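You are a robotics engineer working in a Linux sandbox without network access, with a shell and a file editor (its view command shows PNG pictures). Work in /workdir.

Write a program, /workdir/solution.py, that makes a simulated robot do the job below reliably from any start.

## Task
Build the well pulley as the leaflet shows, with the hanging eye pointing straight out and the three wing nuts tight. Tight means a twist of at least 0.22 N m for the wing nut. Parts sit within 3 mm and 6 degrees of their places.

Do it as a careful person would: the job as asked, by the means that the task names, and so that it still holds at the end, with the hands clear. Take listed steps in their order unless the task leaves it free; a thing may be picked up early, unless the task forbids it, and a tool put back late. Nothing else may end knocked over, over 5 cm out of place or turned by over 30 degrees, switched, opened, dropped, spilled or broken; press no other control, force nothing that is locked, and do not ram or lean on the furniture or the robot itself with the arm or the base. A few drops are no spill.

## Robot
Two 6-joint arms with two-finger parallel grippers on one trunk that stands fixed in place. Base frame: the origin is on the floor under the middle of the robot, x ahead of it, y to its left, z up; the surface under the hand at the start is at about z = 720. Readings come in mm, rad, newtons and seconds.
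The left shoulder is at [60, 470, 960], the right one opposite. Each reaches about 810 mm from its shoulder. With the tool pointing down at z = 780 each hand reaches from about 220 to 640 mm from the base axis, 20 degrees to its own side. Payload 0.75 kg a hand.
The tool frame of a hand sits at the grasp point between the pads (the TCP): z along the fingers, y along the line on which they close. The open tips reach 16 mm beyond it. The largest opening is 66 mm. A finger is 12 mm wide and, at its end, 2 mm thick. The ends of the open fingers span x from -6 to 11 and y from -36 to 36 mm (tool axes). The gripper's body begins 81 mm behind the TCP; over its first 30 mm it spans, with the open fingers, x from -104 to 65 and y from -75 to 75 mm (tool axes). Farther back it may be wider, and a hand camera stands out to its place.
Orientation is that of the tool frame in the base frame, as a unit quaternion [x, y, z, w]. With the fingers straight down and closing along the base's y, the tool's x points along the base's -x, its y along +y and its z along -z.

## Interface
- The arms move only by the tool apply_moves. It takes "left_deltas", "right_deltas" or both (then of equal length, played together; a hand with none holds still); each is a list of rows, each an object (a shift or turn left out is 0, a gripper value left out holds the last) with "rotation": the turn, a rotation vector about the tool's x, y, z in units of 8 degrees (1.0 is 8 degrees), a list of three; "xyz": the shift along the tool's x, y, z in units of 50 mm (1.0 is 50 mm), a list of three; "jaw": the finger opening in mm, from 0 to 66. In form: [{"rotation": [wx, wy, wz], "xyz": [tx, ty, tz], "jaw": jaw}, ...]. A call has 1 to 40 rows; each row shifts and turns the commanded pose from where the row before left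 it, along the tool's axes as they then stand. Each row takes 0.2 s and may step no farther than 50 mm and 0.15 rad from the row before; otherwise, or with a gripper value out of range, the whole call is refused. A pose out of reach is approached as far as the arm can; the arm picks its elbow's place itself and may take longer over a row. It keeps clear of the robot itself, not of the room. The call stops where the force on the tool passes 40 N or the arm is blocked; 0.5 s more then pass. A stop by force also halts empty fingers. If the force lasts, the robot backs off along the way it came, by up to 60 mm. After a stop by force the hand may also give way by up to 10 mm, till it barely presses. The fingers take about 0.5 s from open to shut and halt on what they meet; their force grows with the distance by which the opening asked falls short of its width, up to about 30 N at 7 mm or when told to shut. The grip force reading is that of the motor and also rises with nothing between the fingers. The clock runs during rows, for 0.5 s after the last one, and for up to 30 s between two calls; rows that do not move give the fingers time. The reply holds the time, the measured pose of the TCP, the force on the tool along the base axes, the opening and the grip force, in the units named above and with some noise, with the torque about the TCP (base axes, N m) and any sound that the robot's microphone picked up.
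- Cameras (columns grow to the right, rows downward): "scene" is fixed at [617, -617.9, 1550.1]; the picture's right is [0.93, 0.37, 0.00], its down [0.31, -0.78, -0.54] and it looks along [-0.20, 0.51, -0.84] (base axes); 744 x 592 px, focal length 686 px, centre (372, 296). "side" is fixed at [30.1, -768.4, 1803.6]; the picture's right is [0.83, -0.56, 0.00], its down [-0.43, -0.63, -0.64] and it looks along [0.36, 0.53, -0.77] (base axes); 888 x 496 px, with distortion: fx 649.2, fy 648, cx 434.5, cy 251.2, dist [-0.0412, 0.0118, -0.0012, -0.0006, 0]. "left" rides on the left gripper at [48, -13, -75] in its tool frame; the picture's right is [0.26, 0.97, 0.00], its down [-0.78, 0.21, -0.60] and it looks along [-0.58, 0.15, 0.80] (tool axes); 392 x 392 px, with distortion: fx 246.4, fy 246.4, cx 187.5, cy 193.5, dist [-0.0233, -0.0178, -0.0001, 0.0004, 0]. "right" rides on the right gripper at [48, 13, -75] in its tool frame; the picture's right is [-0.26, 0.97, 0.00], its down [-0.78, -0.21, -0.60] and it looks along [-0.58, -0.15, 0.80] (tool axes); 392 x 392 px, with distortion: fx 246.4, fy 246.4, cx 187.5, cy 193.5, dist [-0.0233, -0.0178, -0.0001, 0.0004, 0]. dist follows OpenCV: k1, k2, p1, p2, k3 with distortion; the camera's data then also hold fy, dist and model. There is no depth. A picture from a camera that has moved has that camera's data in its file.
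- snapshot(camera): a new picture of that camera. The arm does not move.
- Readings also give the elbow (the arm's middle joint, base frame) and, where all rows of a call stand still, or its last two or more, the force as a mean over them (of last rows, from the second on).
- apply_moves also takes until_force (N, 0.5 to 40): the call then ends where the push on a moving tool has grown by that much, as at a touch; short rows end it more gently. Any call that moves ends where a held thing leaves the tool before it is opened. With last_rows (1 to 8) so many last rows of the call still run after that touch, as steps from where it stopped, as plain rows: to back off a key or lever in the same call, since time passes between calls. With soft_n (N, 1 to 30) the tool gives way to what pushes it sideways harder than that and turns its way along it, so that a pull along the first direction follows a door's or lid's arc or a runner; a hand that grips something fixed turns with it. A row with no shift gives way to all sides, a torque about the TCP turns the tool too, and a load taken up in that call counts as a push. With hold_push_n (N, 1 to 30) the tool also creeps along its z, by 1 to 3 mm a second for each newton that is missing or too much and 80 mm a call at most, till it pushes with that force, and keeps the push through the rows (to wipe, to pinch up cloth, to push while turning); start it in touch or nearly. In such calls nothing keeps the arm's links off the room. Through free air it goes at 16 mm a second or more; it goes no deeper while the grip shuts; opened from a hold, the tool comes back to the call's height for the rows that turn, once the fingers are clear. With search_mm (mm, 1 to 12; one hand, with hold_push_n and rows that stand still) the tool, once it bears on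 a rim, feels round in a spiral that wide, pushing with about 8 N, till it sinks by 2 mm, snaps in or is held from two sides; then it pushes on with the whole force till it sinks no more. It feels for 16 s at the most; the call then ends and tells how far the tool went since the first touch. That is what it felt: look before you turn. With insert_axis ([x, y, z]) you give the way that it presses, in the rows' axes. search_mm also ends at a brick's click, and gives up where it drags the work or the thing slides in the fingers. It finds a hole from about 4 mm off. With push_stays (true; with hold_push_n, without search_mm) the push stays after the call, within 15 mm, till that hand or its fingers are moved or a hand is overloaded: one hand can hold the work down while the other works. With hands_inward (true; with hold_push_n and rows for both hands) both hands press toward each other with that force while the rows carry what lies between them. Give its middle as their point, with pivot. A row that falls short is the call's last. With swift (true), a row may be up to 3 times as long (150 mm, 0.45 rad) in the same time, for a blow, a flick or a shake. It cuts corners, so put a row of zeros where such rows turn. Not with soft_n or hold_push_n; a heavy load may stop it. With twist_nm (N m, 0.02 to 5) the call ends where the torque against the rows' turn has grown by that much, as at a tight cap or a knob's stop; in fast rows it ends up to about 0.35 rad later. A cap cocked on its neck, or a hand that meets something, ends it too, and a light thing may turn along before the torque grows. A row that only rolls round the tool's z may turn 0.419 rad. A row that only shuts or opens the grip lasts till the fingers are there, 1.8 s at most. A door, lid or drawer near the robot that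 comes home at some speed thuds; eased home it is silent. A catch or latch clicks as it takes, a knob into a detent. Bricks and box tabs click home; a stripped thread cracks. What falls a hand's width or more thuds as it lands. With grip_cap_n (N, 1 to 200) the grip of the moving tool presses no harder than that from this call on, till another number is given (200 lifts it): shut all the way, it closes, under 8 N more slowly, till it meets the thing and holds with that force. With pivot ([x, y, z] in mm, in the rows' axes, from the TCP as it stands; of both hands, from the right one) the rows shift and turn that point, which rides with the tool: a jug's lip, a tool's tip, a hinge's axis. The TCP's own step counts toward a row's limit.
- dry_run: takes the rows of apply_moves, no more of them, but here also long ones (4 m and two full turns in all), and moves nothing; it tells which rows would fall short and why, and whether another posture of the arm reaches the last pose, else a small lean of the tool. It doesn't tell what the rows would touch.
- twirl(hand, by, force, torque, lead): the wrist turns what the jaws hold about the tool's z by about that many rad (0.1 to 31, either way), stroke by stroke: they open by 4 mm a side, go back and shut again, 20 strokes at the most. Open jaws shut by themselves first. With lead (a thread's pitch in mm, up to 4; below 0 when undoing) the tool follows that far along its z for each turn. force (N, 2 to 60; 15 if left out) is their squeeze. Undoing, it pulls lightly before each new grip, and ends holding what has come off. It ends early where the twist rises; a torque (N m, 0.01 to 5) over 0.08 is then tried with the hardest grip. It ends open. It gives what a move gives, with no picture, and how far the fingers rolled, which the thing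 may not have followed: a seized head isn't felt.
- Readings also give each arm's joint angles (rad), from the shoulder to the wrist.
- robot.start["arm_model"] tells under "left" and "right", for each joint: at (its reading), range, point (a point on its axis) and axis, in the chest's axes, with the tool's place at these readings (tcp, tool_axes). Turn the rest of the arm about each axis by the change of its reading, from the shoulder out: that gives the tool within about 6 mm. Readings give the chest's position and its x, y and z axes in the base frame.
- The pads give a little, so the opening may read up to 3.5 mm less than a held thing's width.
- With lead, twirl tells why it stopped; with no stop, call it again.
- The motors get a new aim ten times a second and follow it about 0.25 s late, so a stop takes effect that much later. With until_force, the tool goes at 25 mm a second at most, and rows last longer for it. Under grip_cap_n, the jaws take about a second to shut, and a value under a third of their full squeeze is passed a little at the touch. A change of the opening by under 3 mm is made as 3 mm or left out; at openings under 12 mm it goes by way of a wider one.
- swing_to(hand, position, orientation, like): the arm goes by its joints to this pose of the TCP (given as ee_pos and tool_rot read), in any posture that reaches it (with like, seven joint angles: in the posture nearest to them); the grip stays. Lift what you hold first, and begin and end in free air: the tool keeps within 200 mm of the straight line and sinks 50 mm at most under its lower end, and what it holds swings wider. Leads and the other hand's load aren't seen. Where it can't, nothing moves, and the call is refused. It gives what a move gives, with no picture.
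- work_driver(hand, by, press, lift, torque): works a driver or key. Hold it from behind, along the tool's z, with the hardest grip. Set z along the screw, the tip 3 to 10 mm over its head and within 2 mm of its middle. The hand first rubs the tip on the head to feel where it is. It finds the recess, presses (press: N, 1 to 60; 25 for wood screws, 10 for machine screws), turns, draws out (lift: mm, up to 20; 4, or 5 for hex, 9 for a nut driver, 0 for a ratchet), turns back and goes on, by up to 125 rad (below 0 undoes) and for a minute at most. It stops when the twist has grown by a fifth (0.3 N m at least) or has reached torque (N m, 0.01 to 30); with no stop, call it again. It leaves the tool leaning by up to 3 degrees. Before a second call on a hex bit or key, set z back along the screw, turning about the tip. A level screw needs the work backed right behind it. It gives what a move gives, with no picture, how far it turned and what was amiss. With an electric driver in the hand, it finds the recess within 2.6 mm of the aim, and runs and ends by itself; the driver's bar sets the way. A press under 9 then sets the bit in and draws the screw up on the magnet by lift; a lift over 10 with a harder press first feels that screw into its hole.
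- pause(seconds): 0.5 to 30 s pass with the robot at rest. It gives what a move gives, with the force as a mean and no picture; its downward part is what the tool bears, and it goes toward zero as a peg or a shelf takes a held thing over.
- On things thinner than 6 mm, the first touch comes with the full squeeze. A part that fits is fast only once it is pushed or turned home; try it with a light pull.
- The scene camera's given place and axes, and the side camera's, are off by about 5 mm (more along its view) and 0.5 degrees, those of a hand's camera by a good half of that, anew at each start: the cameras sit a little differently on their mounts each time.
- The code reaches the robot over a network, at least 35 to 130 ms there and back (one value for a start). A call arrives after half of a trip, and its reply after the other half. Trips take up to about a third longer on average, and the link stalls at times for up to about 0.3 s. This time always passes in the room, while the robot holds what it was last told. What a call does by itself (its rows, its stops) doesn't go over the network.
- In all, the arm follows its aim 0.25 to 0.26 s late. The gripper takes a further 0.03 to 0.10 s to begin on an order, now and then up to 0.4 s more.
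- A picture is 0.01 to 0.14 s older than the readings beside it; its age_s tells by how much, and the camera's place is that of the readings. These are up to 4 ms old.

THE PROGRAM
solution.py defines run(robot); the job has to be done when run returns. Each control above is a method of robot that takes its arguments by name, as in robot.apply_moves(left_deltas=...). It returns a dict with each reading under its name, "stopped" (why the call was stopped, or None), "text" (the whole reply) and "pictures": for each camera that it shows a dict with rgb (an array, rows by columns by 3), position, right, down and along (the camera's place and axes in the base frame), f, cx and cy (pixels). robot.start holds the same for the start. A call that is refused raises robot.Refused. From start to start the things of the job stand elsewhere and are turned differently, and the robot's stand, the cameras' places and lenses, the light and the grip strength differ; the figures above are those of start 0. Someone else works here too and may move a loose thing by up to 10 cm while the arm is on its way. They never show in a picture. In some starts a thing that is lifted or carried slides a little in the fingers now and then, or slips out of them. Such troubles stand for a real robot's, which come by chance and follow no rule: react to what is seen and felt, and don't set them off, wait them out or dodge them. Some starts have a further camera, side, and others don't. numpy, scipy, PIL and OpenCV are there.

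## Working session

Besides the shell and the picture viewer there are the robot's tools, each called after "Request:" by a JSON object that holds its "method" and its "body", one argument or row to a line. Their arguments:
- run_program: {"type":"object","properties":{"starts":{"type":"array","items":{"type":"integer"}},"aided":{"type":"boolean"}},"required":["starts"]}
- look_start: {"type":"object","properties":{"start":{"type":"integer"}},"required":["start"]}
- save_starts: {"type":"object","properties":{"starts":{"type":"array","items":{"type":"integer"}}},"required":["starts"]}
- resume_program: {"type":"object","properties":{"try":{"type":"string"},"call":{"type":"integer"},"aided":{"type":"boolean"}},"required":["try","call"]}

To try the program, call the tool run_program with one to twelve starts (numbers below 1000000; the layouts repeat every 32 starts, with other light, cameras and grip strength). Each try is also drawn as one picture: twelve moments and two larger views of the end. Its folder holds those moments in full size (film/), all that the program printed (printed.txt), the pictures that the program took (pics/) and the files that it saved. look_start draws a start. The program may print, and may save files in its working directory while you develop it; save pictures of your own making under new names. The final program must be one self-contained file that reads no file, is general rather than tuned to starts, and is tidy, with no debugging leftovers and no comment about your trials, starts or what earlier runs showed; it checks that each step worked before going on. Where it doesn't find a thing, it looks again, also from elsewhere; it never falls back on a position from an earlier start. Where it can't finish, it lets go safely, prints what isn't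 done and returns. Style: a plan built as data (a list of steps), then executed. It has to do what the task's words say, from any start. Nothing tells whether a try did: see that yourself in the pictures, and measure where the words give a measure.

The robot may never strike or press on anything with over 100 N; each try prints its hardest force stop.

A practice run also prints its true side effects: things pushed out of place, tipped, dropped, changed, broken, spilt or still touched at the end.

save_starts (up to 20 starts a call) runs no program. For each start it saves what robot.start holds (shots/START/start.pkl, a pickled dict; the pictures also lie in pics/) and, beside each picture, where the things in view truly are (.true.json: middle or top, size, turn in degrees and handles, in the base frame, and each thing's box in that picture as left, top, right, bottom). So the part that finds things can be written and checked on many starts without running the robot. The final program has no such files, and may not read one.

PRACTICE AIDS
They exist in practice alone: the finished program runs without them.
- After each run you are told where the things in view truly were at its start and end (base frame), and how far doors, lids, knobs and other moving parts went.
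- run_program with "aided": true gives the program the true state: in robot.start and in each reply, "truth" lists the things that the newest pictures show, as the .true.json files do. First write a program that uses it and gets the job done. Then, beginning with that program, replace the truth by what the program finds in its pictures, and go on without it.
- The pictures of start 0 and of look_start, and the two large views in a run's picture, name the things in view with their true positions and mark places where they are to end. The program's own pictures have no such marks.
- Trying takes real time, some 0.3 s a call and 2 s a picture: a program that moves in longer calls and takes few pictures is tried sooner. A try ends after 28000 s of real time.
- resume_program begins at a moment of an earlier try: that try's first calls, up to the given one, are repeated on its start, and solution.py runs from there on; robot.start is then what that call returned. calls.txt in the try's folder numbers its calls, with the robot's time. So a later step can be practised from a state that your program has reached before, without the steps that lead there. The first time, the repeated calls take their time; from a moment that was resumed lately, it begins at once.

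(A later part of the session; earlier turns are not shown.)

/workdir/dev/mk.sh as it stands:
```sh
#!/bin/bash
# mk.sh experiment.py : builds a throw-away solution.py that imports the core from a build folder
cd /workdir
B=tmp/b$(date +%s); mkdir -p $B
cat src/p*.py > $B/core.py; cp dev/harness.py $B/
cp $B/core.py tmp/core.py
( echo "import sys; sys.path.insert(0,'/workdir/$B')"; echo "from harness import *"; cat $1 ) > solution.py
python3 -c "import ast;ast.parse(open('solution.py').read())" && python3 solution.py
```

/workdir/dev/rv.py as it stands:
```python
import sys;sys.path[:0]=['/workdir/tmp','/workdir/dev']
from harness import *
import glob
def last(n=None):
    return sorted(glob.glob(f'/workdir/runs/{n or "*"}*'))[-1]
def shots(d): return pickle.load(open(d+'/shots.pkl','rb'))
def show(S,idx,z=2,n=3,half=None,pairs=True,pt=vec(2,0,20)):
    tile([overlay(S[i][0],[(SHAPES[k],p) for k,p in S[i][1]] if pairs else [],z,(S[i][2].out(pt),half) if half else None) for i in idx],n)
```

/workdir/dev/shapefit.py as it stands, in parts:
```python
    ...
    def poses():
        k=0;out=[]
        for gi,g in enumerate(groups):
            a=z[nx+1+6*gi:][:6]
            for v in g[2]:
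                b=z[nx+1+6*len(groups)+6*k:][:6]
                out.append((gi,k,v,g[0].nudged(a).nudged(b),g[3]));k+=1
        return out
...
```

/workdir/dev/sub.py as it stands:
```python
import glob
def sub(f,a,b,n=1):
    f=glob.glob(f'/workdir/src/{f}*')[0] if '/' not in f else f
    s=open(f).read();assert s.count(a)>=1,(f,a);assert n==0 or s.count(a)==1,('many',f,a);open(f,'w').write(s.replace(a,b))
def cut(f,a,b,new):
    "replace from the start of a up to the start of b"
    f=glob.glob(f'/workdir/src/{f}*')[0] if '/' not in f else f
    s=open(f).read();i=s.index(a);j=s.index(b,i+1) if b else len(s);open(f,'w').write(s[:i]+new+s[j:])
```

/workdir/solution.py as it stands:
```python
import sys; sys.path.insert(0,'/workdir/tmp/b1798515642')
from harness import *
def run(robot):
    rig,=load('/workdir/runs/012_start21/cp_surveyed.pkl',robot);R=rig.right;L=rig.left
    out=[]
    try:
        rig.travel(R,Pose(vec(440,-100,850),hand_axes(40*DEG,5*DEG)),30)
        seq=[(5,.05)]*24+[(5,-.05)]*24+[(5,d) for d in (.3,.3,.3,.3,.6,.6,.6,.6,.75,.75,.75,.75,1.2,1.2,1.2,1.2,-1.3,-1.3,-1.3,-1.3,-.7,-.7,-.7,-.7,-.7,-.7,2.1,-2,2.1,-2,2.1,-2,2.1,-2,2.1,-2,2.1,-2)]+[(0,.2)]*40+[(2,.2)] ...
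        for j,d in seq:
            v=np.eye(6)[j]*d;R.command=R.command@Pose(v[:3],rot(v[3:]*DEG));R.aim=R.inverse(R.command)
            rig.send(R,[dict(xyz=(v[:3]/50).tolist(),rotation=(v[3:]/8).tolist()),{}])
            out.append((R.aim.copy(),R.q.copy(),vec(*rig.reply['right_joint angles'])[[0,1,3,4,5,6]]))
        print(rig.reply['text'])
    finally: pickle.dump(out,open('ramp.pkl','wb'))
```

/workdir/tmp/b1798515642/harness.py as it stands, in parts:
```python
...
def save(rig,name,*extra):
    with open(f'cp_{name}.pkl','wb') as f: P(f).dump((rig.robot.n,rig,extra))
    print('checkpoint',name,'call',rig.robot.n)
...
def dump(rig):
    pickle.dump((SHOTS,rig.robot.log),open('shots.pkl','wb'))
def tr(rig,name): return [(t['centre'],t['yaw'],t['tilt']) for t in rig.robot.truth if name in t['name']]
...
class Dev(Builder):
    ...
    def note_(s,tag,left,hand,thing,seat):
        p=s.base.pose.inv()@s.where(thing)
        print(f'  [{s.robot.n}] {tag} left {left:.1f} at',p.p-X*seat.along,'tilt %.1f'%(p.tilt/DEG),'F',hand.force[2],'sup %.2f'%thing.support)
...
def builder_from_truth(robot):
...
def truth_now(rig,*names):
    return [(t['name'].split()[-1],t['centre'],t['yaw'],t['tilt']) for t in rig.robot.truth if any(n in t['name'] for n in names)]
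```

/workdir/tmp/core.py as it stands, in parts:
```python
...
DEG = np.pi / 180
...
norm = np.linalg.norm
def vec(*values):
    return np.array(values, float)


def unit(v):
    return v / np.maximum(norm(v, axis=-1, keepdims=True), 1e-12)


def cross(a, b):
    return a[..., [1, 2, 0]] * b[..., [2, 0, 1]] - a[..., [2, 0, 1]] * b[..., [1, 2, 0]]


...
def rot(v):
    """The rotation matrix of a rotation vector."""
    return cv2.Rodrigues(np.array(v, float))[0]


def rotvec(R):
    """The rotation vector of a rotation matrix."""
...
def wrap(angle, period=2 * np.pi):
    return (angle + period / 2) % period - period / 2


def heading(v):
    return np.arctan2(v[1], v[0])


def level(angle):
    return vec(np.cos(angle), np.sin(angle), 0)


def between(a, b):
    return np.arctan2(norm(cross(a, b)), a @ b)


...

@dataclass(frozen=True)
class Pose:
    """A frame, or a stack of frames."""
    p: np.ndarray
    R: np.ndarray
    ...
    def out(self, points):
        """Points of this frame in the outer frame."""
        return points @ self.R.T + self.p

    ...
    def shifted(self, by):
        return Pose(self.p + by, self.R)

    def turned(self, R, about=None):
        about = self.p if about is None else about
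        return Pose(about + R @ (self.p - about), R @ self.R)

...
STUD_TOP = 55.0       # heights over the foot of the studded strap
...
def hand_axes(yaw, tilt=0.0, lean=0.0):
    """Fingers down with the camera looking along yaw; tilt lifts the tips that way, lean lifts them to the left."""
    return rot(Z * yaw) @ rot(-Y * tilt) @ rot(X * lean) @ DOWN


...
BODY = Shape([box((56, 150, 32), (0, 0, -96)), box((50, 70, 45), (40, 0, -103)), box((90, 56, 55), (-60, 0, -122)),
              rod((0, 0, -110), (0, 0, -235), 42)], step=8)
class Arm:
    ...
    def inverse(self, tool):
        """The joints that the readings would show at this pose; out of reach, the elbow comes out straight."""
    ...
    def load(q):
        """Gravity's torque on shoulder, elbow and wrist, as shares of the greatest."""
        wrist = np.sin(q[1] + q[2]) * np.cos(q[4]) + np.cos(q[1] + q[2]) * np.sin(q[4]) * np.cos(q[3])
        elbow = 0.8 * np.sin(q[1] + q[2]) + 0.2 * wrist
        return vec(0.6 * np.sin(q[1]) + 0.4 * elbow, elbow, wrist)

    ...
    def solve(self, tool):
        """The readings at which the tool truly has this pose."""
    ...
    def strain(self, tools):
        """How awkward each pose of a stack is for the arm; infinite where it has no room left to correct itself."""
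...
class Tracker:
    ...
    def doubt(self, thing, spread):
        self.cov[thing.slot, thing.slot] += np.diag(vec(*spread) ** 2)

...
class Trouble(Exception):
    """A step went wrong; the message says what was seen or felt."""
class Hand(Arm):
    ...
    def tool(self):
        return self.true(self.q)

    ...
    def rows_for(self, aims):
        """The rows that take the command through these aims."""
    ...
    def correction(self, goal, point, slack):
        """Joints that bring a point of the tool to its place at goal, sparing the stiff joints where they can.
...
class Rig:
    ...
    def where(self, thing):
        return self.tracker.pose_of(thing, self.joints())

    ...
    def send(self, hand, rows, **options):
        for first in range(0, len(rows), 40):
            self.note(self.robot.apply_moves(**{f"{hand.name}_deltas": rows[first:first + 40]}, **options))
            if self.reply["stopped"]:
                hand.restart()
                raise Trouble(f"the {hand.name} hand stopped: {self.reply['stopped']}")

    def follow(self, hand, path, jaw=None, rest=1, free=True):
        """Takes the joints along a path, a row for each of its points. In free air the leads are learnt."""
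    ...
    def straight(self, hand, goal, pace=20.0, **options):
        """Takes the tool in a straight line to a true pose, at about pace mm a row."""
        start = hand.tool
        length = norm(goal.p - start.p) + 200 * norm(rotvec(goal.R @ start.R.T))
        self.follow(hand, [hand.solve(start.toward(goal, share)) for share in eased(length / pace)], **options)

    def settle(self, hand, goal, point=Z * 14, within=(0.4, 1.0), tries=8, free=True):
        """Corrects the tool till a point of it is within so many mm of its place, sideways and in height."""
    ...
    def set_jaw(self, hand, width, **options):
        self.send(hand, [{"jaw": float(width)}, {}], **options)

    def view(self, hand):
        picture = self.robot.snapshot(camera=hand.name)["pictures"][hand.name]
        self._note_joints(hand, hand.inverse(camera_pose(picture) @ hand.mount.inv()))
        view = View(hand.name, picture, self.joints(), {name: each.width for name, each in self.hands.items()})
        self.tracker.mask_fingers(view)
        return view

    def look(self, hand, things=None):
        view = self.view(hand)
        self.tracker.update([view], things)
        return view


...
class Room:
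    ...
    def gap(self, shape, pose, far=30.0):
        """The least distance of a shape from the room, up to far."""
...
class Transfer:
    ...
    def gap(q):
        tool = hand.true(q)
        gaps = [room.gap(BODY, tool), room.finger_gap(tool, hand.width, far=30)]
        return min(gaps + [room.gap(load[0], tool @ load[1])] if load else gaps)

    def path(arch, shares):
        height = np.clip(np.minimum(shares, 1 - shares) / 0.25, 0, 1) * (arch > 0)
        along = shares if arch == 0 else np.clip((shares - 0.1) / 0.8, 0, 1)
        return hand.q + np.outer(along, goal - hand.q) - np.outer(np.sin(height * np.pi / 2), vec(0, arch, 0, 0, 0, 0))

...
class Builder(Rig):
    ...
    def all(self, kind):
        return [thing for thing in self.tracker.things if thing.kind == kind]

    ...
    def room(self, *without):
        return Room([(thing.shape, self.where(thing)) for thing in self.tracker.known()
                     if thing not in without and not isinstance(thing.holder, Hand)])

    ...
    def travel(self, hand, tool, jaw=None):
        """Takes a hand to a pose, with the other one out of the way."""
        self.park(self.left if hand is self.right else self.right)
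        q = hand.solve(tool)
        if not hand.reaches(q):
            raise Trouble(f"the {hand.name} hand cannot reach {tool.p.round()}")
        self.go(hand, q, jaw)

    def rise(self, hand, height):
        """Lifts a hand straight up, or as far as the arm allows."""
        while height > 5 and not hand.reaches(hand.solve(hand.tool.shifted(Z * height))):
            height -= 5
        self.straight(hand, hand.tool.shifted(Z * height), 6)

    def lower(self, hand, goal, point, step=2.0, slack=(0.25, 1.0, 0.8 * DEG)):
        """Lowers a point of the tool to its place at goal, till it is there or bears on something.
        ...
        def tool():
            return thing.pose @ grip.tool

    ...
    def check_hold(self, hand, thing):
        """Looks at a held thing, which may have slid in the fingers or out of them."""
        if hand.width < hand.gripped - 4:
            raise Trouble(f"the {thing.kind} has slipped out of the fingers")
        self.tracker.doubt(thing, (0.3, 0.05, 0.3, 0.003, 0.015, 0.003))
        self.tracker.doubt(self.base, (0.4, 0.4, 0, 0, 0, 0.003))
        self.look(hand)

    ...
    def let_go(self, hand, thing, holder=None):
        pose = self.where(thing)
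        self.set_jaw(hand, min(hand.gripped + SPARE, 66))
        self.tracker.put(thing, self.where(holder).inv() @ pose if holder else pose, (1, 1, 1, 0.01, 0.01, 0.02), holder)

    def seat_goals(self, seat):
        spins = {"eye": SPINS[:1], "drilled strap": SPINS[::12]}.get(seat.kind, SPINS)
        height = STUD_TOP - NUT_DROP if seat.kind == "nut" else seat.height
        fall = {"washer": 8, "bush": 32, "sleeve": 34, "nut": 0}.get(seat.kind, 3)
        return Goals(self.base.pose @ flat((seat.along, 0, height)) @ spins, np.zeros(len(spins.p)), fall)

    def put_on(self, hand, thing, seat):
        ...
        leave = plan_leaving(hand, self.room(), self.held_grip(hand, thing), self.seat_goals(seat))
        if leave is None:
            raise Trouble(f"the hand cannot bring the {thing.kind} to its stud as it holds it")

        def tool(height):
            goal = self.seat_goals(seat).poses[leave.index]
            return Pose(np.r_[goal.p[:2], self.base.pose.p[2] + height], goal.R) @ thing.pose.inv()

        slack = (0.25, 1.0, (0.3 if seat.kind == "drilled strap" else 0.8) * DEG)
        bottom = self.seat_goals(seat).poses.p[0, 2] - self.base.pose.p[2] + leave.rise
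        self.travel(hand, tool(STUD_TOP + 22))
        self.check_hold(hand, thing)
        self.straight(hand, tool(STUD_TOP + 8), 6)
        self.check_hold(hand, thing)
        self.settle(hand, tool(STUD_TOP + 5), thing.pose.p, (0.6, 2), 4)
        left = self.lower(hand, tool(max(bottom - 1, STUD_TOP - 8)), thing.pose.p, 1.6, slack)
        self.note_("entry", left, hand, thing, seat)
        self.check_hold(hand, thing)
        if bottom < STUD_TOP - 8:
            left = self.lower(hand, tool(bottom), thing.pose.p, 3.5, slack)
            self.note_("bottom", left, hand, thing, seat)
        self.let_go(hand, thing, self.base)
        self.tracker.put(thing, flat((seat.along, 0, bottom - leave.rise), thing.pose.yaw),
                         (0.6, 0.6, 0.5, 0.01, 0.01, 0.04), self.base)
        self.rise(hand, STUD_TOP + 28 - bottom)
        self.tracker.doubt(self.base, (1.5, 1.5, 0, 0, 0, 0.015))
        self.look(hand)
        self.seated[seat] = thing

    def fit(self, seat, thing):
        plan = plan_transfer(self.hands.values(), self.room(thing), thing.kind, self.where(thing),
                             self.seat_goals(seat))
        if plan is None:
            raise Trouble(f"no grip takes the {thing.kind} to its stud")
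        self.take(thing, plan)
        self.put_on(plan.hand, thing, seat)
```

View /workdir/tmp/a.png

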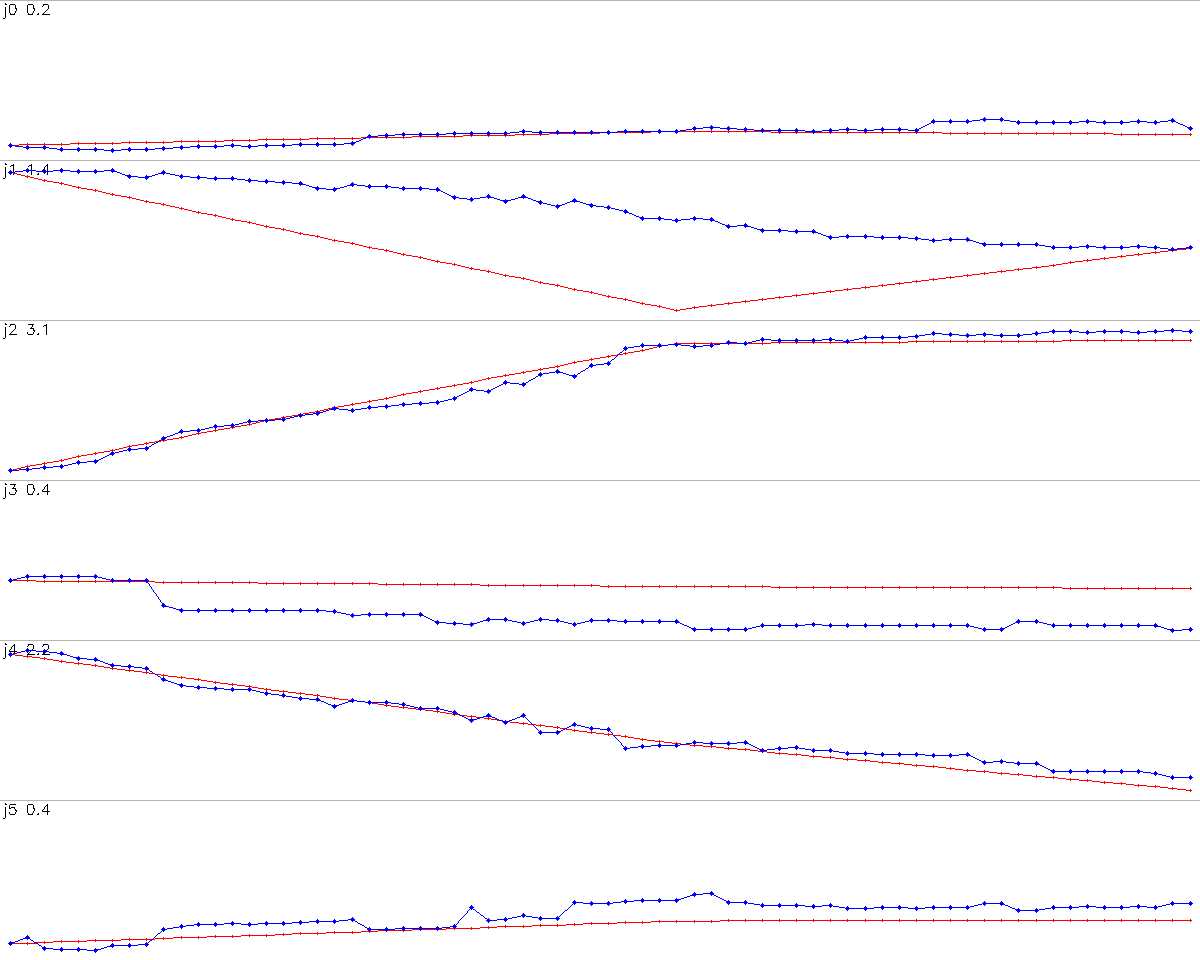

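```bash
cd /workdir; cat > exp/e8.py <<'E'
def nudge(rig,h,d):
    t=h.tool.p-h.shoulder;side=unit(cross(Z,t));a=d@side
    if abs(a)>.15:
        if np.sign(a)!=h.way[0]: d=d+side*np.sign(a)*norm(t[:2])*h.drag[0,1]*1.5
        h.way[0]=np.sign(a)
    step=h.command.R.T@d;h.command=h.command.shifted(d);h.aim=h.inverse(h.command)
    rig.send(h,[dict(xyz=(step/50).tolist()),{}])
def run(robot):
    rig,=load('/workdir/runs/012_start21/cp_surveyed.pkl',robot);R=rig.right;L=rig.left
    rng=np.random.default_rng(1);P=Z*20
    for i in range(16):
        while 1:
            g=Pose(vec(*rng.uniform((380,-200,830),(480,-30,850))),hand_axes(rng.uniform(-180,180)*DEG,rng.choice([0,10,30,50,-40])*DEG))
            if R.strain(g)<2.5 and rig.room().gap(BODY,g.shifted(-Z*15))>10: break
        rig.travel(R,g.shifted(Z*22),30);rig.straight(R,g.shifted(Z*4),6)
        miss=lambda:g.out(P)-R.tool.out(P);tr=[]
        for k in range(7):
            m=miss();tr.append(norm(m[:2]))
            if i%2==0 and tr[-1]>2.5 and k==0: rig.follow(R,[R.correction(g.shifted(Z*2),P,(.2,1,.8*DEG))])
            elif i%2==0: nudge(rig,R,np.r_[m[:2]*.9,-.3])
            else: rig.follow(R,[R.correction(g,P,(.2,1,.8*DEG))])
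        tr.append(norm(miss()[:2]));dn=[];z0=miss()[2]
        for k in range(4):
            m=miss()
            if i%2==0: nudge(rig,R,np.r_[m[:2]*.5,-2])
            else: rig.follow(R,[R.correction(g.shifted(-Z*(m[2]+2)),P,(.25,1,.8*DEG))])
            dn.append(norm(miss()[:2]))
        print('BA'[i%2],'tilt %.0f'%(between(g.axis,-Z)/DEG),np.array(tr),'z %.1f'%-z0,np.array(dn),'sank %.1f'%(miss()[2]-z0),'ang %.1f'%(norm(rotvec(g.R.T@R.tool.R))/DEG))
E
dev/mk.sh exp/e8.py
```

```text
(no output)
```

Request:
{"method": "resume_program", "body": {
  "try": "012_start21",
  "call": 22
}}

```text
start 21: the program ran to its end; ended at 324 s after 208 calls; force stops 0; side effects: none; picture: runs/016_start21/film.png
truly, at the start (base frame, mm): studded strap middle [465.0, -25.0, 753.0], turned -90.0 degrees; nylon washer middle [410.0, -290.0, 739.0], turned -90.0 degrees; nylon washer middle [410.0, -348.0, 739.0], turned -90.0 degrees; brass bush middle [504.0, -192.0, 733.0], turned 145.0 degrees; pulley wheel middle [426.0, 184.0, 742.0], turned 115.0 degrees; spacer sleeve middle [418.0, -208.0, 747.0], turned 124.0 degrees; hanging eye middle [480.0, -319.0, 745.0], turned -90.0 degrees; drilled strap middle [430.0, 329.0, 739.0], turned 0.0 degrees; wing nut middle [343.0, -232.0, 739.0], turned -90.0 degrees; wing nut middle [370.0, -356.0, 735.0], turned 85.0 degrees; wing nut middle [462.0, -401.0, 726.0], turned 44.0 degrees; rubber work mat middle [465.0, -25.0, 722.0], turned -90.0 degrees; wheel board middle [430.0, 259.0, 729.0], turned -90.0 degrees; small parts board middle [415.0, -290.0, 732.0], turned -90.0 degrees; leaflet middle [650.0, -10.0, 853.0], turned -90.0 degrees; blue t-shirt middle [463.0, -656.0, 765.0],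 its own corners (two of the hem, then the upper outer ends) [[563.0, -700.0, 722.0], [530.0, -681.0, 721.0], [560.0, -616.0, 750.0], [560.0, -631.0, 724.0]], the middle of its top edge [405.0, -634.0, 798.0], 12% lying open
truly, at the end (base frame, mm): studded strap middle [465.0, -25.0, 753.0], turned -90.0 degrees; nylon washer middle [410.0, -290.0, 739.0], turned -90.0 degrees; nylon washer middle [410.0, -348.0, 739.0], turned -90.0 degrees; brass bush middle [504.0, -192.0, 733.0], turned 145.0 degrees; pulley wheel middle [426.0, 184.0, 742.0], turned 115.0 degrees; hanging eye middle [480.0, -319.0, 745.0], turned -90.0 degrees; drilled strap middle [430.0, 329.0, 739.0], turned 0.0 degrees; wing nut middle [343.0, -232.0, 739.0], turned -90.0 degrees; wing nut middle [370.0, -356.0, 735.0], turned 85.0 degrees; wing nut middle [462.0, -401.0, 726.0], turned 44.0 degrees; rubber work mat middle [465.0, -25.0, 722.0], turned -90.0 degrees; leaflet middle [650.0, -10.0, 853.0], turned -90.0 degrees; small parts board middle [415.0, -290.0, 732.0], turned -90.0 degrees; wheel board middle [430.0, 259.0, 729.0], turned -90.0 degrees; low wooden stool middle [613.0, 600.0, 790.0], turned -93.0 degrees; grey cloth middle [886.0, -135.0, 827.0], its own corners [[982.0, 6.0, 838.0], [921.0, -191.0, 825.0], [926.0, -318.0, 723.0], [799.0, -70.0, 760.0]], 20% lying open
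B tilt 10 [2.7 1.4 0.4 0.4 0.3 0.1 0.2 0.7] z 1.9 [0.7 0.3 0.9 1.7] sank 0.2 ang 0.6
A tilt 10 [1.2 0.4 2.  1.3 0.6 0.5 0.8 0.9] z -0.6 [1.3 0.3 0.4 0.3] sank 4.1 ang 0.3
B tilt 30 [0.9 1.1 0.5 0.3 0.1 0.2 0.2 0.5] z -1.0 [0.7 1.6 0.2 0.4] sank 5.5 ang 0.3
A tilt 50 [0.8 0.5 0.4 0.4 1.3 0.6 1.5 2.2] z 1.0 [0.6 0.8 1.6 1.2] sank 6.8 ang 0.5
B tilt 30 [0.5 0.4 0.4 0.3 0.7 0.9 1.4 0.4] z 0.2 [0.3 0.6 1.9 2.1] sank 4.7 ang 0.3
A tilt 30 [0.4 1.  0.6 1.2 0.5 1.2 0.7 1. ] z -0.5 [1.  1.1 1.  1. ] sank 2.9 ang 0.3
B tilt 10 [0.6 1.2 1.6 1.5 0.7 0.3 0.2 0.2] z -1.2 [0.9 0.5 1.1 2.2] sank 6.3 ang 0.7
A tilt 0 [0.4 1.2 1.1 1.2 1.  0.5 1.7 1.1] z 0.2 [2.6 2.1 1.9 1. ] sank 9.5 ang 0.3
B tilt 30 [0.7 0.3 0.4 0.5 1.1 0.4 0.6 0.7] z -1.2 [0.4 0.9 0.6 1.3] sank 9.1 ang 0.8
A tilt 50 [1.3 0.7 0.4 1.1 0.4 1.6 0.7 0.3] z -0.5 [0.9 0.7 0.3 1.3] sank 10.4 ang 0.4
B tilt 40 [0.3 0.8 1.4 1.9 0.9 0.3 0.8 1. ] z 1.4 [1.  1.5 1.4 1.5] sank 7.1 ang 0.5
A tilt 50 [2.6 0.9 1.1 0.3 1.4 0.9 0.9 0.1] z -0.6 [1.  0.4 0.9 0.6] sank 3.2 ang 0.1
B tilt 10 [0.9 1.4 1.9 1.  0.3 0.8 1.  1.1] z -3.2 [1.5 1.1 1.3 0.4] sank 5.4 ang 0.7
A tilt 0 [2.1 0.7 0.4 1.2 0.5 0.5 0.6 1.2] z 0.9 [1.  0.2 0.7 0.7] sank 4.0 ang 0.2
B tilt 10 [0.2 0.4 0.6 1.  1.4 1.8 0.1 0.5] z -2.8 [0.4 0.7 2.9 2.2] sank 4.8 ang 0.3
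A tilt 10 [1.6 0.5 0.1 0.6 0.6 0.4 1.8 1.9] z 3.2 [1.4 1.2 0.3 0.5] sank 6.6 ang 0.3
```

```bash
cd /workdir; python3 - <<'E'
import sys;sys.path.insert(0,'dev')
from sub import *
cut('p7',"        slack = (0.25, 1.0, (0.3","        self.let_go(hand, thing, self.base)",'''        slack = (0.25, 1.0, (0.3 if seat.kind == "drilled strap" else 0.8) * DEG)
        bottom = self.seat_goals(seat).poses.p[0, 2] - self.base.pose.p[2] + leave.rise
        self.travel(hand, tool(STUD_TOP + 22))
        self.check_hold(hand, thing)
        self.straight(hand, tool(STUD_TOP + 8), 6)
        for aside in HOPS:
            self.check_hold(hand, thing)
            self.settle(hand, tool(STUD_TOP + 2.5).shifted(aside), thing.pose.p, (0.55, 1.2), 7)
            left = self.lower(hand, tool(STUD_TOP - 6).shifted(aside), thing.pose.p, 2.5, slack)
            self.note_("entry", left, hand, thing, seat)
            self.check_hold(hand, thing)
            self.note_("looked", left, hand, thing, seat)
            if self.where(thing).p[2] - self.base.pose.p[2] < STUD_TOP - 2.4:
                break
            self.rise(hand, 6)
        else:
            raise Trouble(f"the {thing.kind} does not go on to its stud")
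        if bottom < STUD_TOP - 8:
            left = self.lower(hand, tool(bottom), thing.pose.p, 3.5, slack)
            self.note_("bottom", left, hand, thing, seat)
''')
sub('p7','''

@dataclass(frozen=True)
class Seat''','''HOPS = [level(2.4 * i) * radius for i, radius in enumerate((0, 0, 0.7, 0.7, 0.7, 1.3, 1.3, 1.3, 1.3, 2, 2, 2, 2))]


@dataclass(frozen=True)
class Seat''')
E
cat > exp/e9.py <<'E'
def roll(rig,h,to,jaw=None,pace=.41,**kw):
    aim=h.aim.copy();n=int(abs(to-aim[5])/pace)+1;rows=[]
    for a in np.linspace(aim[5],to,n+1)[1:]:
        aim=aim.copy();aim[5]=a;rows+=h.rows_for([aim])
    if jaw is not None: rows=[{'jaw':jaw}]+rows
    rig.send(h,rows+[{}],**kw)
def nutnow(rig,nut): return 'z %.1f yaw %.0f xy %s sup %.2f base %s %.1f'%(nut.pose.p[2],nut.pose.yaw/DEG,nut.pose.p[:2],nut.support,rig.base.pose.p[:2],rig.base.pose.yaw/DEG)+str([t[1:3] for t in truth_now(rig,'nut') if t[1][2]>760])
def run(robot):
    rig,=load('/workdir/runs/012_start21/cp_6.pkl',robot);R=rig.right;L=rig.left;robot=rig.robot
    try:
        nut=[t for t in rig.all('nut') if t.pose][0];seat=Seat('nut',75,43)
        rig.fit(seat,nut);print(nutnow(rig,nut));save(rig,'on')
        h=R
        def tool(height,turn):
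            p=rig.where(nut);t=Pose(p.p+Z*(height+16),hand_axes(p.yaw+turn))
            return t
        # tool x along the wings
        opts=[(abs(h.solve(tool(8,k*np.pi))[5]+2),k) for k in (0,1)];k=min(opts)[1]
        rig.travel(h,tool(30,k*np.pi),50);rig.look(h);rig.straight(h,tool(12,k*np.pi),5);rig.look(h)
        rig.settle(h,tool(7,k*np.pi),within=(.7,1));q0=h.aim[5];print('q5',q0,nutnow(rig,nut));save(rig,'ready')
        for i in range(9):
            roll(rig,h,q0+np.pi+.75,23);a=(h.width,h.torque[2],(h.aim-h.q)[5]/DEG)
            roll(rig,h,q0,50)
            rig.tracker.doubt(nut,(.2,.2,.6,.01,.01,.25));rig.tracker.doubt(rig.base,(.5,.5,0,0,0,.01));rig.look(h);print(i,np.round(a,2).tolist(),nutnow(rig,nut))
            if i%3==2: rig.settle(h,tool(7,k*np.pi),within=(.7,1));q0=h.aim[5]
        save(rig,'down')
    finally: dump(rig)
E
dev/mk.sh exp/e9.py
```

```text
(no output)
```

Request:
{"method": "resume_program", "body": {
  "try": "012_start21",
  "call": 345,
  "aided": true
}}

```text
start 21: the program crashed; ended at 475 s after 6 calls; force stops 0; side effects: wing nut is still touched; picture: runs/017_start21/film.png
truly, at the start (base frame, mm): studded strap middle [465.0, -25.0, 753.0], turned -90.0 degrees; nylon washer middle [410.0, -290.0, 739.0], turned -90.0 degrees; nylon washer middle [410.0, -348.0, 739.0], turned -90.0 degrees; brass bush middle [504.0, -192.0, 733.0], turned 145.0 degrees; pulley wheel middle [426.0, 184.0, 742.0], turned 115.0 degrees; spacer sleeve middle [418.0, -208.0, 747.0], turned 124.0 degrees; hanging eye middle [480.0, -319.0, 745.0], turned -90.0 degrees; drilled strap middle [430.0, 329.0, 739.0], turned 0.0 degrees; wing nut middle [343.0, -232.0, 739.0], turned -90.0 degrees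; wing nut middle [370.0, -356.0, 735.0], turned 85.0 degrees; wing nut middle [462.0, -401.0, 726.0], turned 44.0 degrees; rubber work mat middle [465.0, -25.0, 722.0], turned -90.0 degrees; wheel board middle [430.0, 259.0, 729.0], turned -90.0 degrees; small parts board middle [415.0, -290.0, 732.0], turned -90.0 degrees; leaflet middle [650.0, -10.0, 853.0], turned -90.0 degrees; blue t-shirt middle [463.0, -656.0, 765.0], its own corners (two of the hem, then the upper outer ends) [[563.0, -700.0, 722.0], [530.0, -681.0, 721.0], [560.0, -616.0, 750.0], [560.0, -631.0, 724.0]], the middle of its top edge [405.0, -634.0, 798.0], 12% lying open
truly, at the end (base frame, mm): studded strap middle [459.0, 0.0, 753.0], turned -83.0 degrees; nylon washer middle [458.0, 0.0, 731.0], turned -15.0 degrees; nylon washer middle [459.0, -34.0, 731.0], turned 167.0 degrees; brass bush middle [448.0, -185.0, 728.0], turned -177.0 degrees; pulley wheel middle [488.0, -12.0, 741.0], turned 142.0 degrees; hanging eye middle [470.0, -306.0, 741.0], turned -84.0 degrees; drilled strap middle [438.0, 330.0, 739.0], turned 0.0 degrees; wing nut middle [345.0, -218.0, 742.0], turned -71.0 degrees; wing nut middle [368.0, -355.0, 735.0], turned 86.0 degrees; wing nut middle [462.0, -401.0, 726.0], turned 44.0 degrees; small parts board middle [412.0, -289.0, 732.0], turned -90.0 degrees; rubber work mat middle [470.0, -20.0, 722.0], turned -86.0 degrees; wheel board middle [430.0, 259.0, 729.0], turned -90.0 degrees; low wooden stool middle [613.0, 600.0, 790.0], turned -93.0 degrees; paint brush middle [769.0, 278.0, 726.0], turned -28.0 degrees; small pipe tee middle [768.0, 479.0, 733.0], turned -139.0 degrees
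[345] take nut right cost 0.00 tilt 0 rise 0.0
Traceback (most recent call last):
  File "solution.py", line 14, in run
    rig.fit(seat,nut);print(nutnow(rig,nut));save(rig,'on')
    ~~~~~~~^^^^^^^^^^
  File "/workdir/tmp/b1798516216/core.py", line 1353, in fit
    self.take(thing, plan)
    ~~~~~~~~~^^^^^^^^^^^^^
  File "/workdir/tmp/b1798516216/harness.py", line 87, in take
    Builder.take(s,thing,plan);print('  width',plan.hand.width,'sup %.2f'%thing.support,'F',plan.hand.force[2])
    ~~~~~~~~~~~~^^^^^^^^^^^^^^
  File "/workdir/tmp/b1798516216/core.py", line 1271, in take
    raise Trouble(f"the {thing.kind} is not where it was seen")
core.Trouble: the nut is not where it was seen
```

```bash
cd /workdir; cat > exp/e9.py <<'E'
def roll(rig,h,to,jaw=None,pace=.41,rest=1,**kw):
    aim=h.aim.copy();n=int(abs(to-aim[5])/pace)+1;rows=[]
    for a in np.linspace(aim[5],to,n+1)[1:]:
        aim=aim.copy();aim[5]=a;rows+=h.rows_for([aim])
    if jaw is not None: rows=[{'jaw':jaw}]+rows
    rig.send(h,rows+[{}]*rest,**kw)
def nutnow(rig,nut): return 'z %.1f yaw %.0f xy %s sup %.2f'%(nut.pose.p[2],nut.pose.yaw/DEG,nut.pose.p[:2],nut.support)+str([t[1:3] for t in truth_now(rig,'nut','studded','eye') if t[1][2]>760 or t[0]!='nut'])
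def run(robot):
    rig=builder_from_truth(robot);R=rig.right;L=rig.left;robot=rig.robot
    try:
        for h,s,ps in ((L,1,((400,200,880),(420,130,860),(420,50,860),(400,290,850),(400,100,860))),(R,-1,((400,-300,880),(440,-250,860),(420,-150,860),(400,-290,830),(380,-100,860)))):
            for p,(yaw,tilt) in zip(ps,((0,0),(-50,-10),(-40,0),(-90,0),(-140,0))):
                rig.travel(h,Pose(vec(*p),hand_axes(s*yaw*DEG,tilt*DEG)),50);rig.look(h)
        W=rig.all('washer');nut=[t for t in rig.all('nut') if t.pose][0]
        for i,(seat,th) in enumerate(((Seat('washer',0,4),W[0]),(Seat('bush',0,8),None),(Seat('wheel',0,8),None),(Seat('washer',0,35),W[1]),(Seat('sleeve',-75,4),None),(Seat('eye',75,4),None),(Seat('drilled strap',0,39),None),(Seat('nut',75,43),nut))):
            th=th or rig.all(seat.kind)[0];t0=time.time()
            rig.fit(seat,th);print('  done',th.pose.p,'sup %.2f'%th.support)
        print(nutnow(rig,nut));h=R
        def tool(height,turn):
            p=rig.where(nut);return Pose(p.p+Z*(height+16),hand_axes(p.yaw+turn))
        def best(turn,want): return min((abs(h.solve(tool(8,turn+k*np.pi))[5]-want),turn+k*np.pi) for k in (0,1))[1]
        k=best(0,-1.9)
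        rig.travel(h,tool(30,k),50);rig.look(h);rig.straight(h,tool(12,k),5);rig.look(h)
        rig.settle(h,tool(7,k),within=(.7,1));q0=h.aim[5];print('q5',q0,nutnow(rig,nut))
        for i in range(16):
            roll(rig,h,min(q0+np.pi+.75,2.9),23);a=(h.width,h.torque[2],(h.aim-h.q)[5]/DEG)
            roll(rig,h,q0,50)
            rig.tracker.doubt(nut,(.2,.2,.6,.01,.01,.25));rig.tracker.doubt(rig.base,(.5,.5,0,0,0,.01));rig.look(h);print(i,np.round(a,2).tolist(),nutnow(rig,nut))
            if nut.pose.p[2]<44.3: break
            if i%3==2: k=best(0,-1.9);rig.settle(h,tool(7,k),within=(.7,1));q0=h.aim[5]
        done=False
        for i in range(4):
            k=best(np.pi/2,-1.5);rig.straight(h,tool(5,k),10) if abs(wrap(heading(-h.tool.R[:,0])-rig.where(nut).yaw-k))<.2 else roll(rig,h,h.solve(tool(5,k))[5]);rig.look(h);rig.settle(h,tool(5,k),within=(.6,1));rig.set_jaw(h,0);print('pinch',h.width,h.torque[2]);q0=h.aim[5];T=[]
            while h.aim[5]<min(2.8,q0+np.pi):
                roll(rig,h,h.aim[5]+.15,rest=3);T.append((round(h.aim[5]-q0,2),h.torque[2].item(),round((h.aim-h.q)[5]/DEG,1)))
                if abs(h.torque[2])>.25: rig.view(h);T.append(truth_now(rig,'studded')[0][2])
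                if abs(h.torque[2])>.9 or sum(isinstance(t,float) for t in T)>6 or 'crack' in rig.reply['text']: done=True;break
            print(str(T).replace('np.float64','').replace(' ',''));turned=h.aim[5]-q0
            rig.set_jaw(h,50);nut.pose=nut.pose.turned(rot(-Z*turned));rig.tracker.doubt(nut,(.2,.2,.6,.01,.01,.25));rig.tracker.doubt(rig.base,(2,2,0,0,0,.1));rig.look(h);print(nutnow(rig,nut))
            if done: break
        print(rig.reply['text'][-300:])
        rig.rise(h,50)
    finally: dump(rig)
E
dev/mk.sh exp/e9.py
```

```text
(no output)
```

Request:
{"method": "run_program", "body": {
  "starts": [21],
  "aided": true
}}

```text
start 21: the program crashed; ended at 634 s after 445 calls; force stops 0; side effects: none; picture: runs/018_start21/film.png
truly, at the start (base frame, mm): studded strap middle [465.0, -25.0, 753.0], turned -90.0 degrees; nylon washer middle [410.0, -290.0, 739.0], turned -90.0 degrees; nylon washer middle [410.0, -348.0, 739.0], turned -90.0 degrees; brass bush middle [504.0, -192.0, 733.0], turned 145.0 degrees; pulley wheel middle [426.0, 184.0, 742.0], turned 115.0 degrees; spacer sleeve middle [418.0, -208.0, 747.0], turned 124.0 degrees; hanging eye middle [480.0, -319.0, 745.0], turned -90.0 degrees; drilled strap middle [430.0, 329.0, 739.0], turned 0.0 degrees; wing nut middle [343.0, -232.0, 739.0], turned -90.0 degrees; wing nut middle [370.0, -356.0, 735.0], turned 85.0 degrees; wing nut middle [462.0, -401.0, 726.0], turned 44.0 degrees; rubber work mat middle [465.0, -25.0, 722.0], turned -90.0 degrees; wheel board middle [430.0, 259.0, 729.0], turned -90.0 degrees; small parts board middle [415.0, -290.0, 732.0], turned -90.0 degrees; leaflet middle [650.0, -10.0, 853.0], turned -90.0 degrees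; blue t-shirt middle [463.0, -656.0, 765.0], its own corners (two of the hem, then the upper outer ends) [[563.0, -700.0, 722.0], [530.0, -681.0, 721.0], [560.0, -616.0, 750.0], [560.0, -631.0, 724.0]], the middle of its top edge [405.0, -634.0, 798.0], 12% lying open
truly, at the end (base frame, mm): studded strap middle [397.0, -142.0, 753.0], turned 29.0 degrees; nylon washer middle [397.0, -141.0, 762.0], turned -143.0 degrees; pulley wheel middle [397.0, -141.0, 746.0], turned -105.0 degrees; spacer sleeve middle [332.0, -178.0, 746.0], turned -166.0 degrees; hanging eye middle [486.0, -91.0, 747.0], turned 30.0 degrees; drilled strap middle [397.0, -142.0, 766.0], turned -151.0 degrees; wing nut middle [462.0, -106.0, 778.0], turned 4.0 degrees; wing nut middle [283.0, -426.0, 735.0], turned 114.0 degrees; wing nut middle [460.0, -414.0, 726.0], turned 32.0 degrees; rubber work mat middle [471.0, -27.0, 722.0], turned -98.0 degrees; leaflet middle [716.0, -19.0, 853.0], turned -88.0 degrees; small parts board middle [289.0, -350.0, 732.0], turned -61.0 degrees; wheel board middle [430.0, 259.0, 729.0], turned -90.0 degrees; low wooden stool middle [613.0, 600.0, 790.0], turned -93.0 degrees
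xy [74.7 -0.2] sup 0.68[([464.0, -26.0, 753.0], -92.0), ([462.0, -128.0, 747.0], -91.0), ([462.0, -100.0, 784.0], 94.0)]
3 [23.0, 0.05, -0.17] z 49.7 yaw 18 xy [74.7 -0.3] sup 0.67[([464.0, -26.0, 753.0], -92.0), ([462.0, -128.0, 747.0], -91.0), ([462.0, -100.0, 783.0], -73.0)]
4 [23.2, 0.02, -0.07] z 49.3 yaw 23 xy [74.7 -0.3] sup 0.68[([464.0, -26.0, 753.0], -92.0), ([462.0, -128.0, 747.0], -91.0), ([462.0, -100.0, 783.0], 112.0)]
5 [23.2, 0.07, 0.18] z 48.9 yaw 21 xy [74.8 -0.4] sup 0.62[([464.0, -26.0, 753.0], -92.0), ([462.0, -128.0, 747.0], -91.0), ([462.0, -100.0, 782.0], -71.0)]
6 [23.5, 0.07, -0.35] z 48.6 yaw 22 xy [74.9 -0.4] sup 0.34[([464.0, -26.0, 753.0], -92.0), ([462.0, -128.0, 747.0], -91.0), ([462.0, -100.0, 781.0], 120.0)]
7 [22.7, 0.07, 0.08] z 48.1 yaw 26 xy [74.9 -0.3] sup 0.56[([464.0, -26.0, 753.0], -92.0), ([462.0, -128.0, 747.0], -91.0), ([462.0, -100.0, 781.0], -66.0)]
8 [23.0, 0.01, -0.09] z 47.7 yaw 26 xy [75.  -0.3] sup 0.53[([464.0, -26.0, 753.0], -92.0), ([462.0, -128.0, 747.0], -91.0), ([462.0, -100.0, 780.0], 114.0)]
9 [23.2, 0.11, -0.01] z 47.5 yaw 27 xy [75.  -0.3] sup 0.51[([464.0, -26.0, 753.0], -92.0), ([462.0, -128.0, 747.0], -91.0), ([462.0, -100.0, 779.0], -64.0)]
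10 [23.2, 0.1, 0.06] z 47.0 yaw 26 xy [75.  -0.3] sup 0.42[([464.0, -26.0, 753.0], -92.0), ([461.0, -128.0, 747.0], -91.0), ([461.0, -100.0, 779.0], 114.0)]
11 [23.8, 0.06, 0.0] z 46.5 yaw 28 xy [75.1 -0.3] sup 0.45[([464.0, -26.0, 753.0], -92.0), ([461.0, -128.0, 747.0], -91.0), ([461.0, -100.0, 778.0], -65.0)]
12 [24.4, 0.35, 1.11] z 46.8 yaw 40 xy [75.1 -0.3] sup 0.33[([526.0, -131.0, 753.0], 153.0), ([435.0, -85.0, 747.0], 153.0), ([460.0, -97.0, 778.0], 129.0)]
Traceback (most recent call last):
  File "solution.py", line 28, in run
    roll(rig,h,min(q0+np.pi+.75,2.9),23);a=(h.width,h.torque[2],(h.aim-h.q)[5]/DEG)
    ~~~~^^^^^^^^^^^^^^^^^^^^^^^^^^^^^^^^
  File "solution.py", line 8, in roll
    rig.send(h,rows+[{}]*rest,**kw)
    ~~~~~~~~^^^^^^^^^^^^^^^^^^^^^^^
  File "/workdir/tmp/b1798516894/core.py", line 911, in send
    raise Trouble(f"the {hand.name} hand stopped: {self.reply['stopped']}")
core.Trouble: the right hand stopped: stopped in row 9 (right hand): the held thing left the tool; the commanded pose is now the measured one
```

```bash
cd /workdir; grep -v '^  done' runs/018_start21/printed.txt | head -60 | cut -c1-150; cat > tmp/x.py <<'E'
import sys;sys.path.insert(0,'dev')
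from rv import *
S,log=shots(last('018'));n=len(S)
show(S,[n-17,n-15,n-14,n-12,n-8,n-2],z=3,n=3,half=200,pt=vec(0,0,14))
E
python3 tmp/x.py
```

```text
[22] take washer right cost 0.53 tilt 6 rise 0.0
  width 26.3 sup 0.96 F -5.5
  [43] entry left -1.9 at [ 0.9 -0.3 47.1] tilt 0.2 F 2.6 sup 0.75
  [44] looked left -1.9 at [ 1.1 -0.6 46.7] tilt 0.3 F 2.6 sup 0.58
  [54] bottom left -0.2 at [ 0.8 -0.7  8.3] tilt 0.2 F 3.3 sup 0.58
[57] take bush right cost 0.66 tilt 12 rise 0.0
  width 14.6 sup 0.96 F -5.4
  [92] entry left 0.5 at [ 0.2  0.3 49.5] tilt 0.2 F 2.3 sup 0.96
  [93] looked left 0.5 at [ 0.2  0.4 50. ] tilt 0.2 F 2.3 sup 0.76
  [110] bottom left -0.2 at [-0.2  0.3  7.8] tilt 0.1 F 1.9 sup 0.76
[113] take wheel left cost 0.42 tilt 17 rise 0.0
  width 28.6 sup 0.69 F -7.7
  [145] entry left -1.3 at [-0.8 -0.9 47.7] tilt 0.1 F -1.4 sup 0.68
  [146] looked left -1.3 at [-0.3 -1.2 48.3] tilt 0.1 F -1.4 sup 0.68
  [156] bottom left 26.7 at [ 1.2  1.5 34.7] tilt 0.7 F 5.7 sup 0.68
[159] take washer right cost 0.57 tilt 12 rise 0.0
  width 26.3 sup 0.82 F -5.4
  [192] entry left 0.0 at [-0.3 -1.  49. ] tilt 0.2 F 2.1 sup 0.72
  [193] looked left 0.0 at [ 0.7 -0.2 49.1] tilt 0.7 F 2.1 sup 0.87
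  [197] bottom left -0.1 at [-0.3 -0.6 39.4] tilt 0.1 F 2.7 sup 0.87
[200] take sleeve right cost 1.21 tilt 24 rise 0.0
  width 14.8 sup 0.86 F -4.8
  [227] entry left 6.3 at [-1.1  1.1 55.3] tilt 0.3 F 8.8 sup 0.88
  [228] looked left 6.3 at [-0.3 -0.  55.2] tilt 0.7 F 8.8 sup 0.87
  [237] entry left 6.0 at [-1.2  0.8 55. ] tilt 0.5 F 6.5 sup 0.91
  [238] looked left 6.0 at [ 0.1 -0.2 55. ] tilt 0.7 F 6.5 sup 0.90
  [253] entry left -0.7 at [-0.1  0.4 48.3] tilt 0.2 F 3.2 sup 0.89
  [254] looked left -0.7 at [ 0.3 -0.3 48.5] tilt 0.2 F 3.2 sup 0.90
  [265] bottom left 34.7 at [-1.8  1.9 38.7] tilt 0.7 F 3.6 sup 0.90
[268] take eye right cost 0.02 tilt 5 rise 0.0
  width 20.2 sup 0.95 F -6.5
  [294] entry left -0.6 at [-0.8 -0.2 48.4] tilt 0.1 F 2.9 sup 0.78
  [295] looked left -0.6 at [-0.1 -0.2 48.3] tilt 0.3 F 2.9 sup 0.75
  [309] bottom left 0.5 at [0.9 0.1 4.5] tilt 0.3 F 5.4 sup 0.75
[312] take drilled strap left cost 0.85 tilt 24 rise 0.0
  width 43.7 sup 0.95 F -6.7
  [346] entry left -2.4 at [-1.4  0.1 46.6] tilt 0.3 F 0.0 sup 0.96
  [347] looked left -2.4 at [-1.5 -0.9 46.4] tilt 0.9 F 0.0 sup 0.98
  [352] bottom left 0.6 at [ 0.1  0.6 39.6] tilt 0.1 F 3.1 sup 0.98
[355] take nut right cost 0.00 tilt 0 rise 0.0
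  width 38.9 sup 0.90 F -5.2
  [384] entry left 2.9 at [-0.7  0.5 51.8] tilt 0.4 F 10.9 sup 0.80
  [385] looked left 2.9 at [-0.3 -0.7 51.9] tilt 0.3 F 10.9 sup 0.72
z 50.9 yaw 15 xy [74.8 -0.4] sup 0.79[([464.0, -26.0, 753.0], -92.0), ([462.0, -128.0, 747.0], -91.0), ([462.0, -100.0, 786.0], -77.0)]
q5 -1.0511083015002014 z 51.0 yaw 15 xy [74.6 -0.4] sup 0.68[([464.0, -26.0, 753.0], -92.0), ([462.0, -128.0, 747.0], -91.0), ([462.0, -100.0, 786.0],
0 [23.0, 0.02, -0.13] z 51.1 yaw 7 xy [74.6 -0.4] sup 0.72[([464.0, -26.0, 753.0], -92.0), ([462.0, -128.0, 747.0], -91.0), ([462.0, -100.0, 785.0], 9
1 [23.0, 0.03, -0.13] z 50.8 yaw 5 xy [74.7 -0.3] sup 0.72[([464.0, -26.0, 753.0], -92.0), ([462.0, -128.0, 747.0], -91.0), ([462.0, -100.0, 784.0], -
2 [23.0, 0.05, 0.14] z 50.3 yaw 6 xy [74.7 -0.2] sup 0.68[([464.0, -26.0, 753.0], -92.0), ([462.0, -128.0, 747.0], -91.0), ([462.0, -100.0, 784.0], 94
3 [23.0, 0.05, -0.17] z 49.7 yaw 18 xy [74.7 -0.3] sup 0.67[([464.0, -26.0, 753.0], -92.0), ([462.0, -128.0, 747.0], -91.0), ([462.0, -100.0, 783.0], 
4 [23.2, 0.02, -0.07] z 49.3 yaw 23 xy [74.7 -0.3] sup 0.68[([464.0, -26.0, 753.0], -92.0), ([462.0, -128.0, 747.0], -91.0), ([462.0, -100.0, 783.0], 
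5 [23.2, 0.07, 0.18] z 48.9 yaw 21 xy [74.8 -0.4] sup 0.62[([464.0, -26.0, 753.0], -92.0), ([462.0, -128.0, 747.0], -91.0), ([462.0, -100.0, 782.0], -
6 [23.5, 0.07, -0.35] z 48.6 yaw 22 xy [74.9 -0.4] sup 0.34[([464.0, -26.0, 753.0], -92.0), ([462.0, -128.0, 747.0], -91.0), ([462.0, -100.0, 781.0], 
7 [22.7, 0.07, 0.08] z 48.1 yaw 26 xy [74.9 -0.3] sup 0.56[([464.0, -26.0, 753.0], -92.0), ([462.0, -128.0, 747.0], -91.0), ([462.0, -100.0, 781.0], -
8 [23.0, 0.01, -0.09] z 47.7 yaw 26 xy [75.  -0.3] sup 0.53[([464.0, -26.0, 753.0], -92.0), ([462.0, -128.0, 747.0], -91.0), ([462.0, -100.0, 780.0], 
9 [23.2, 0.11, -0.01] z 47.5 yaw 27 xy [75.  -0.3] sup 0.51[([464.0, -26.0, 753.0], -92.0), ([462.0, -128.0, 747.0], -91.0), ([462.0, -100.0, 779.0], 
10 [23.2, 0.1, 0.06] z 47.0 yaw 26 xy [75.  -0.3] sup 0.42[([464.0, -26.0, 753.0], -92.0), ([461.0, -128.0, 747.0], -91.0), ([461.0, -100.0, 779.0], 1
11 [23.8, 0.06, 0.0] z 46.5 yaw 28 xy [75.1 -0.3] sup 0.45[([464.0, -26.0, 753.0], -92.0), ([461.0, -128.0, 747.0], -91.0), ([461.0, -100.0, 778.0], -
12 [24.4, 0.35, 1.11] z 46.8 yaw 40 xy [75.1 -0.3] sup 0.33[([526.0, -131.0, 753.0], 153.0), ([435.0, -85.0, 747.0], 153.0), ([460.0, -97.0, 778.0], 1
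Traceback (most recent call last):
```

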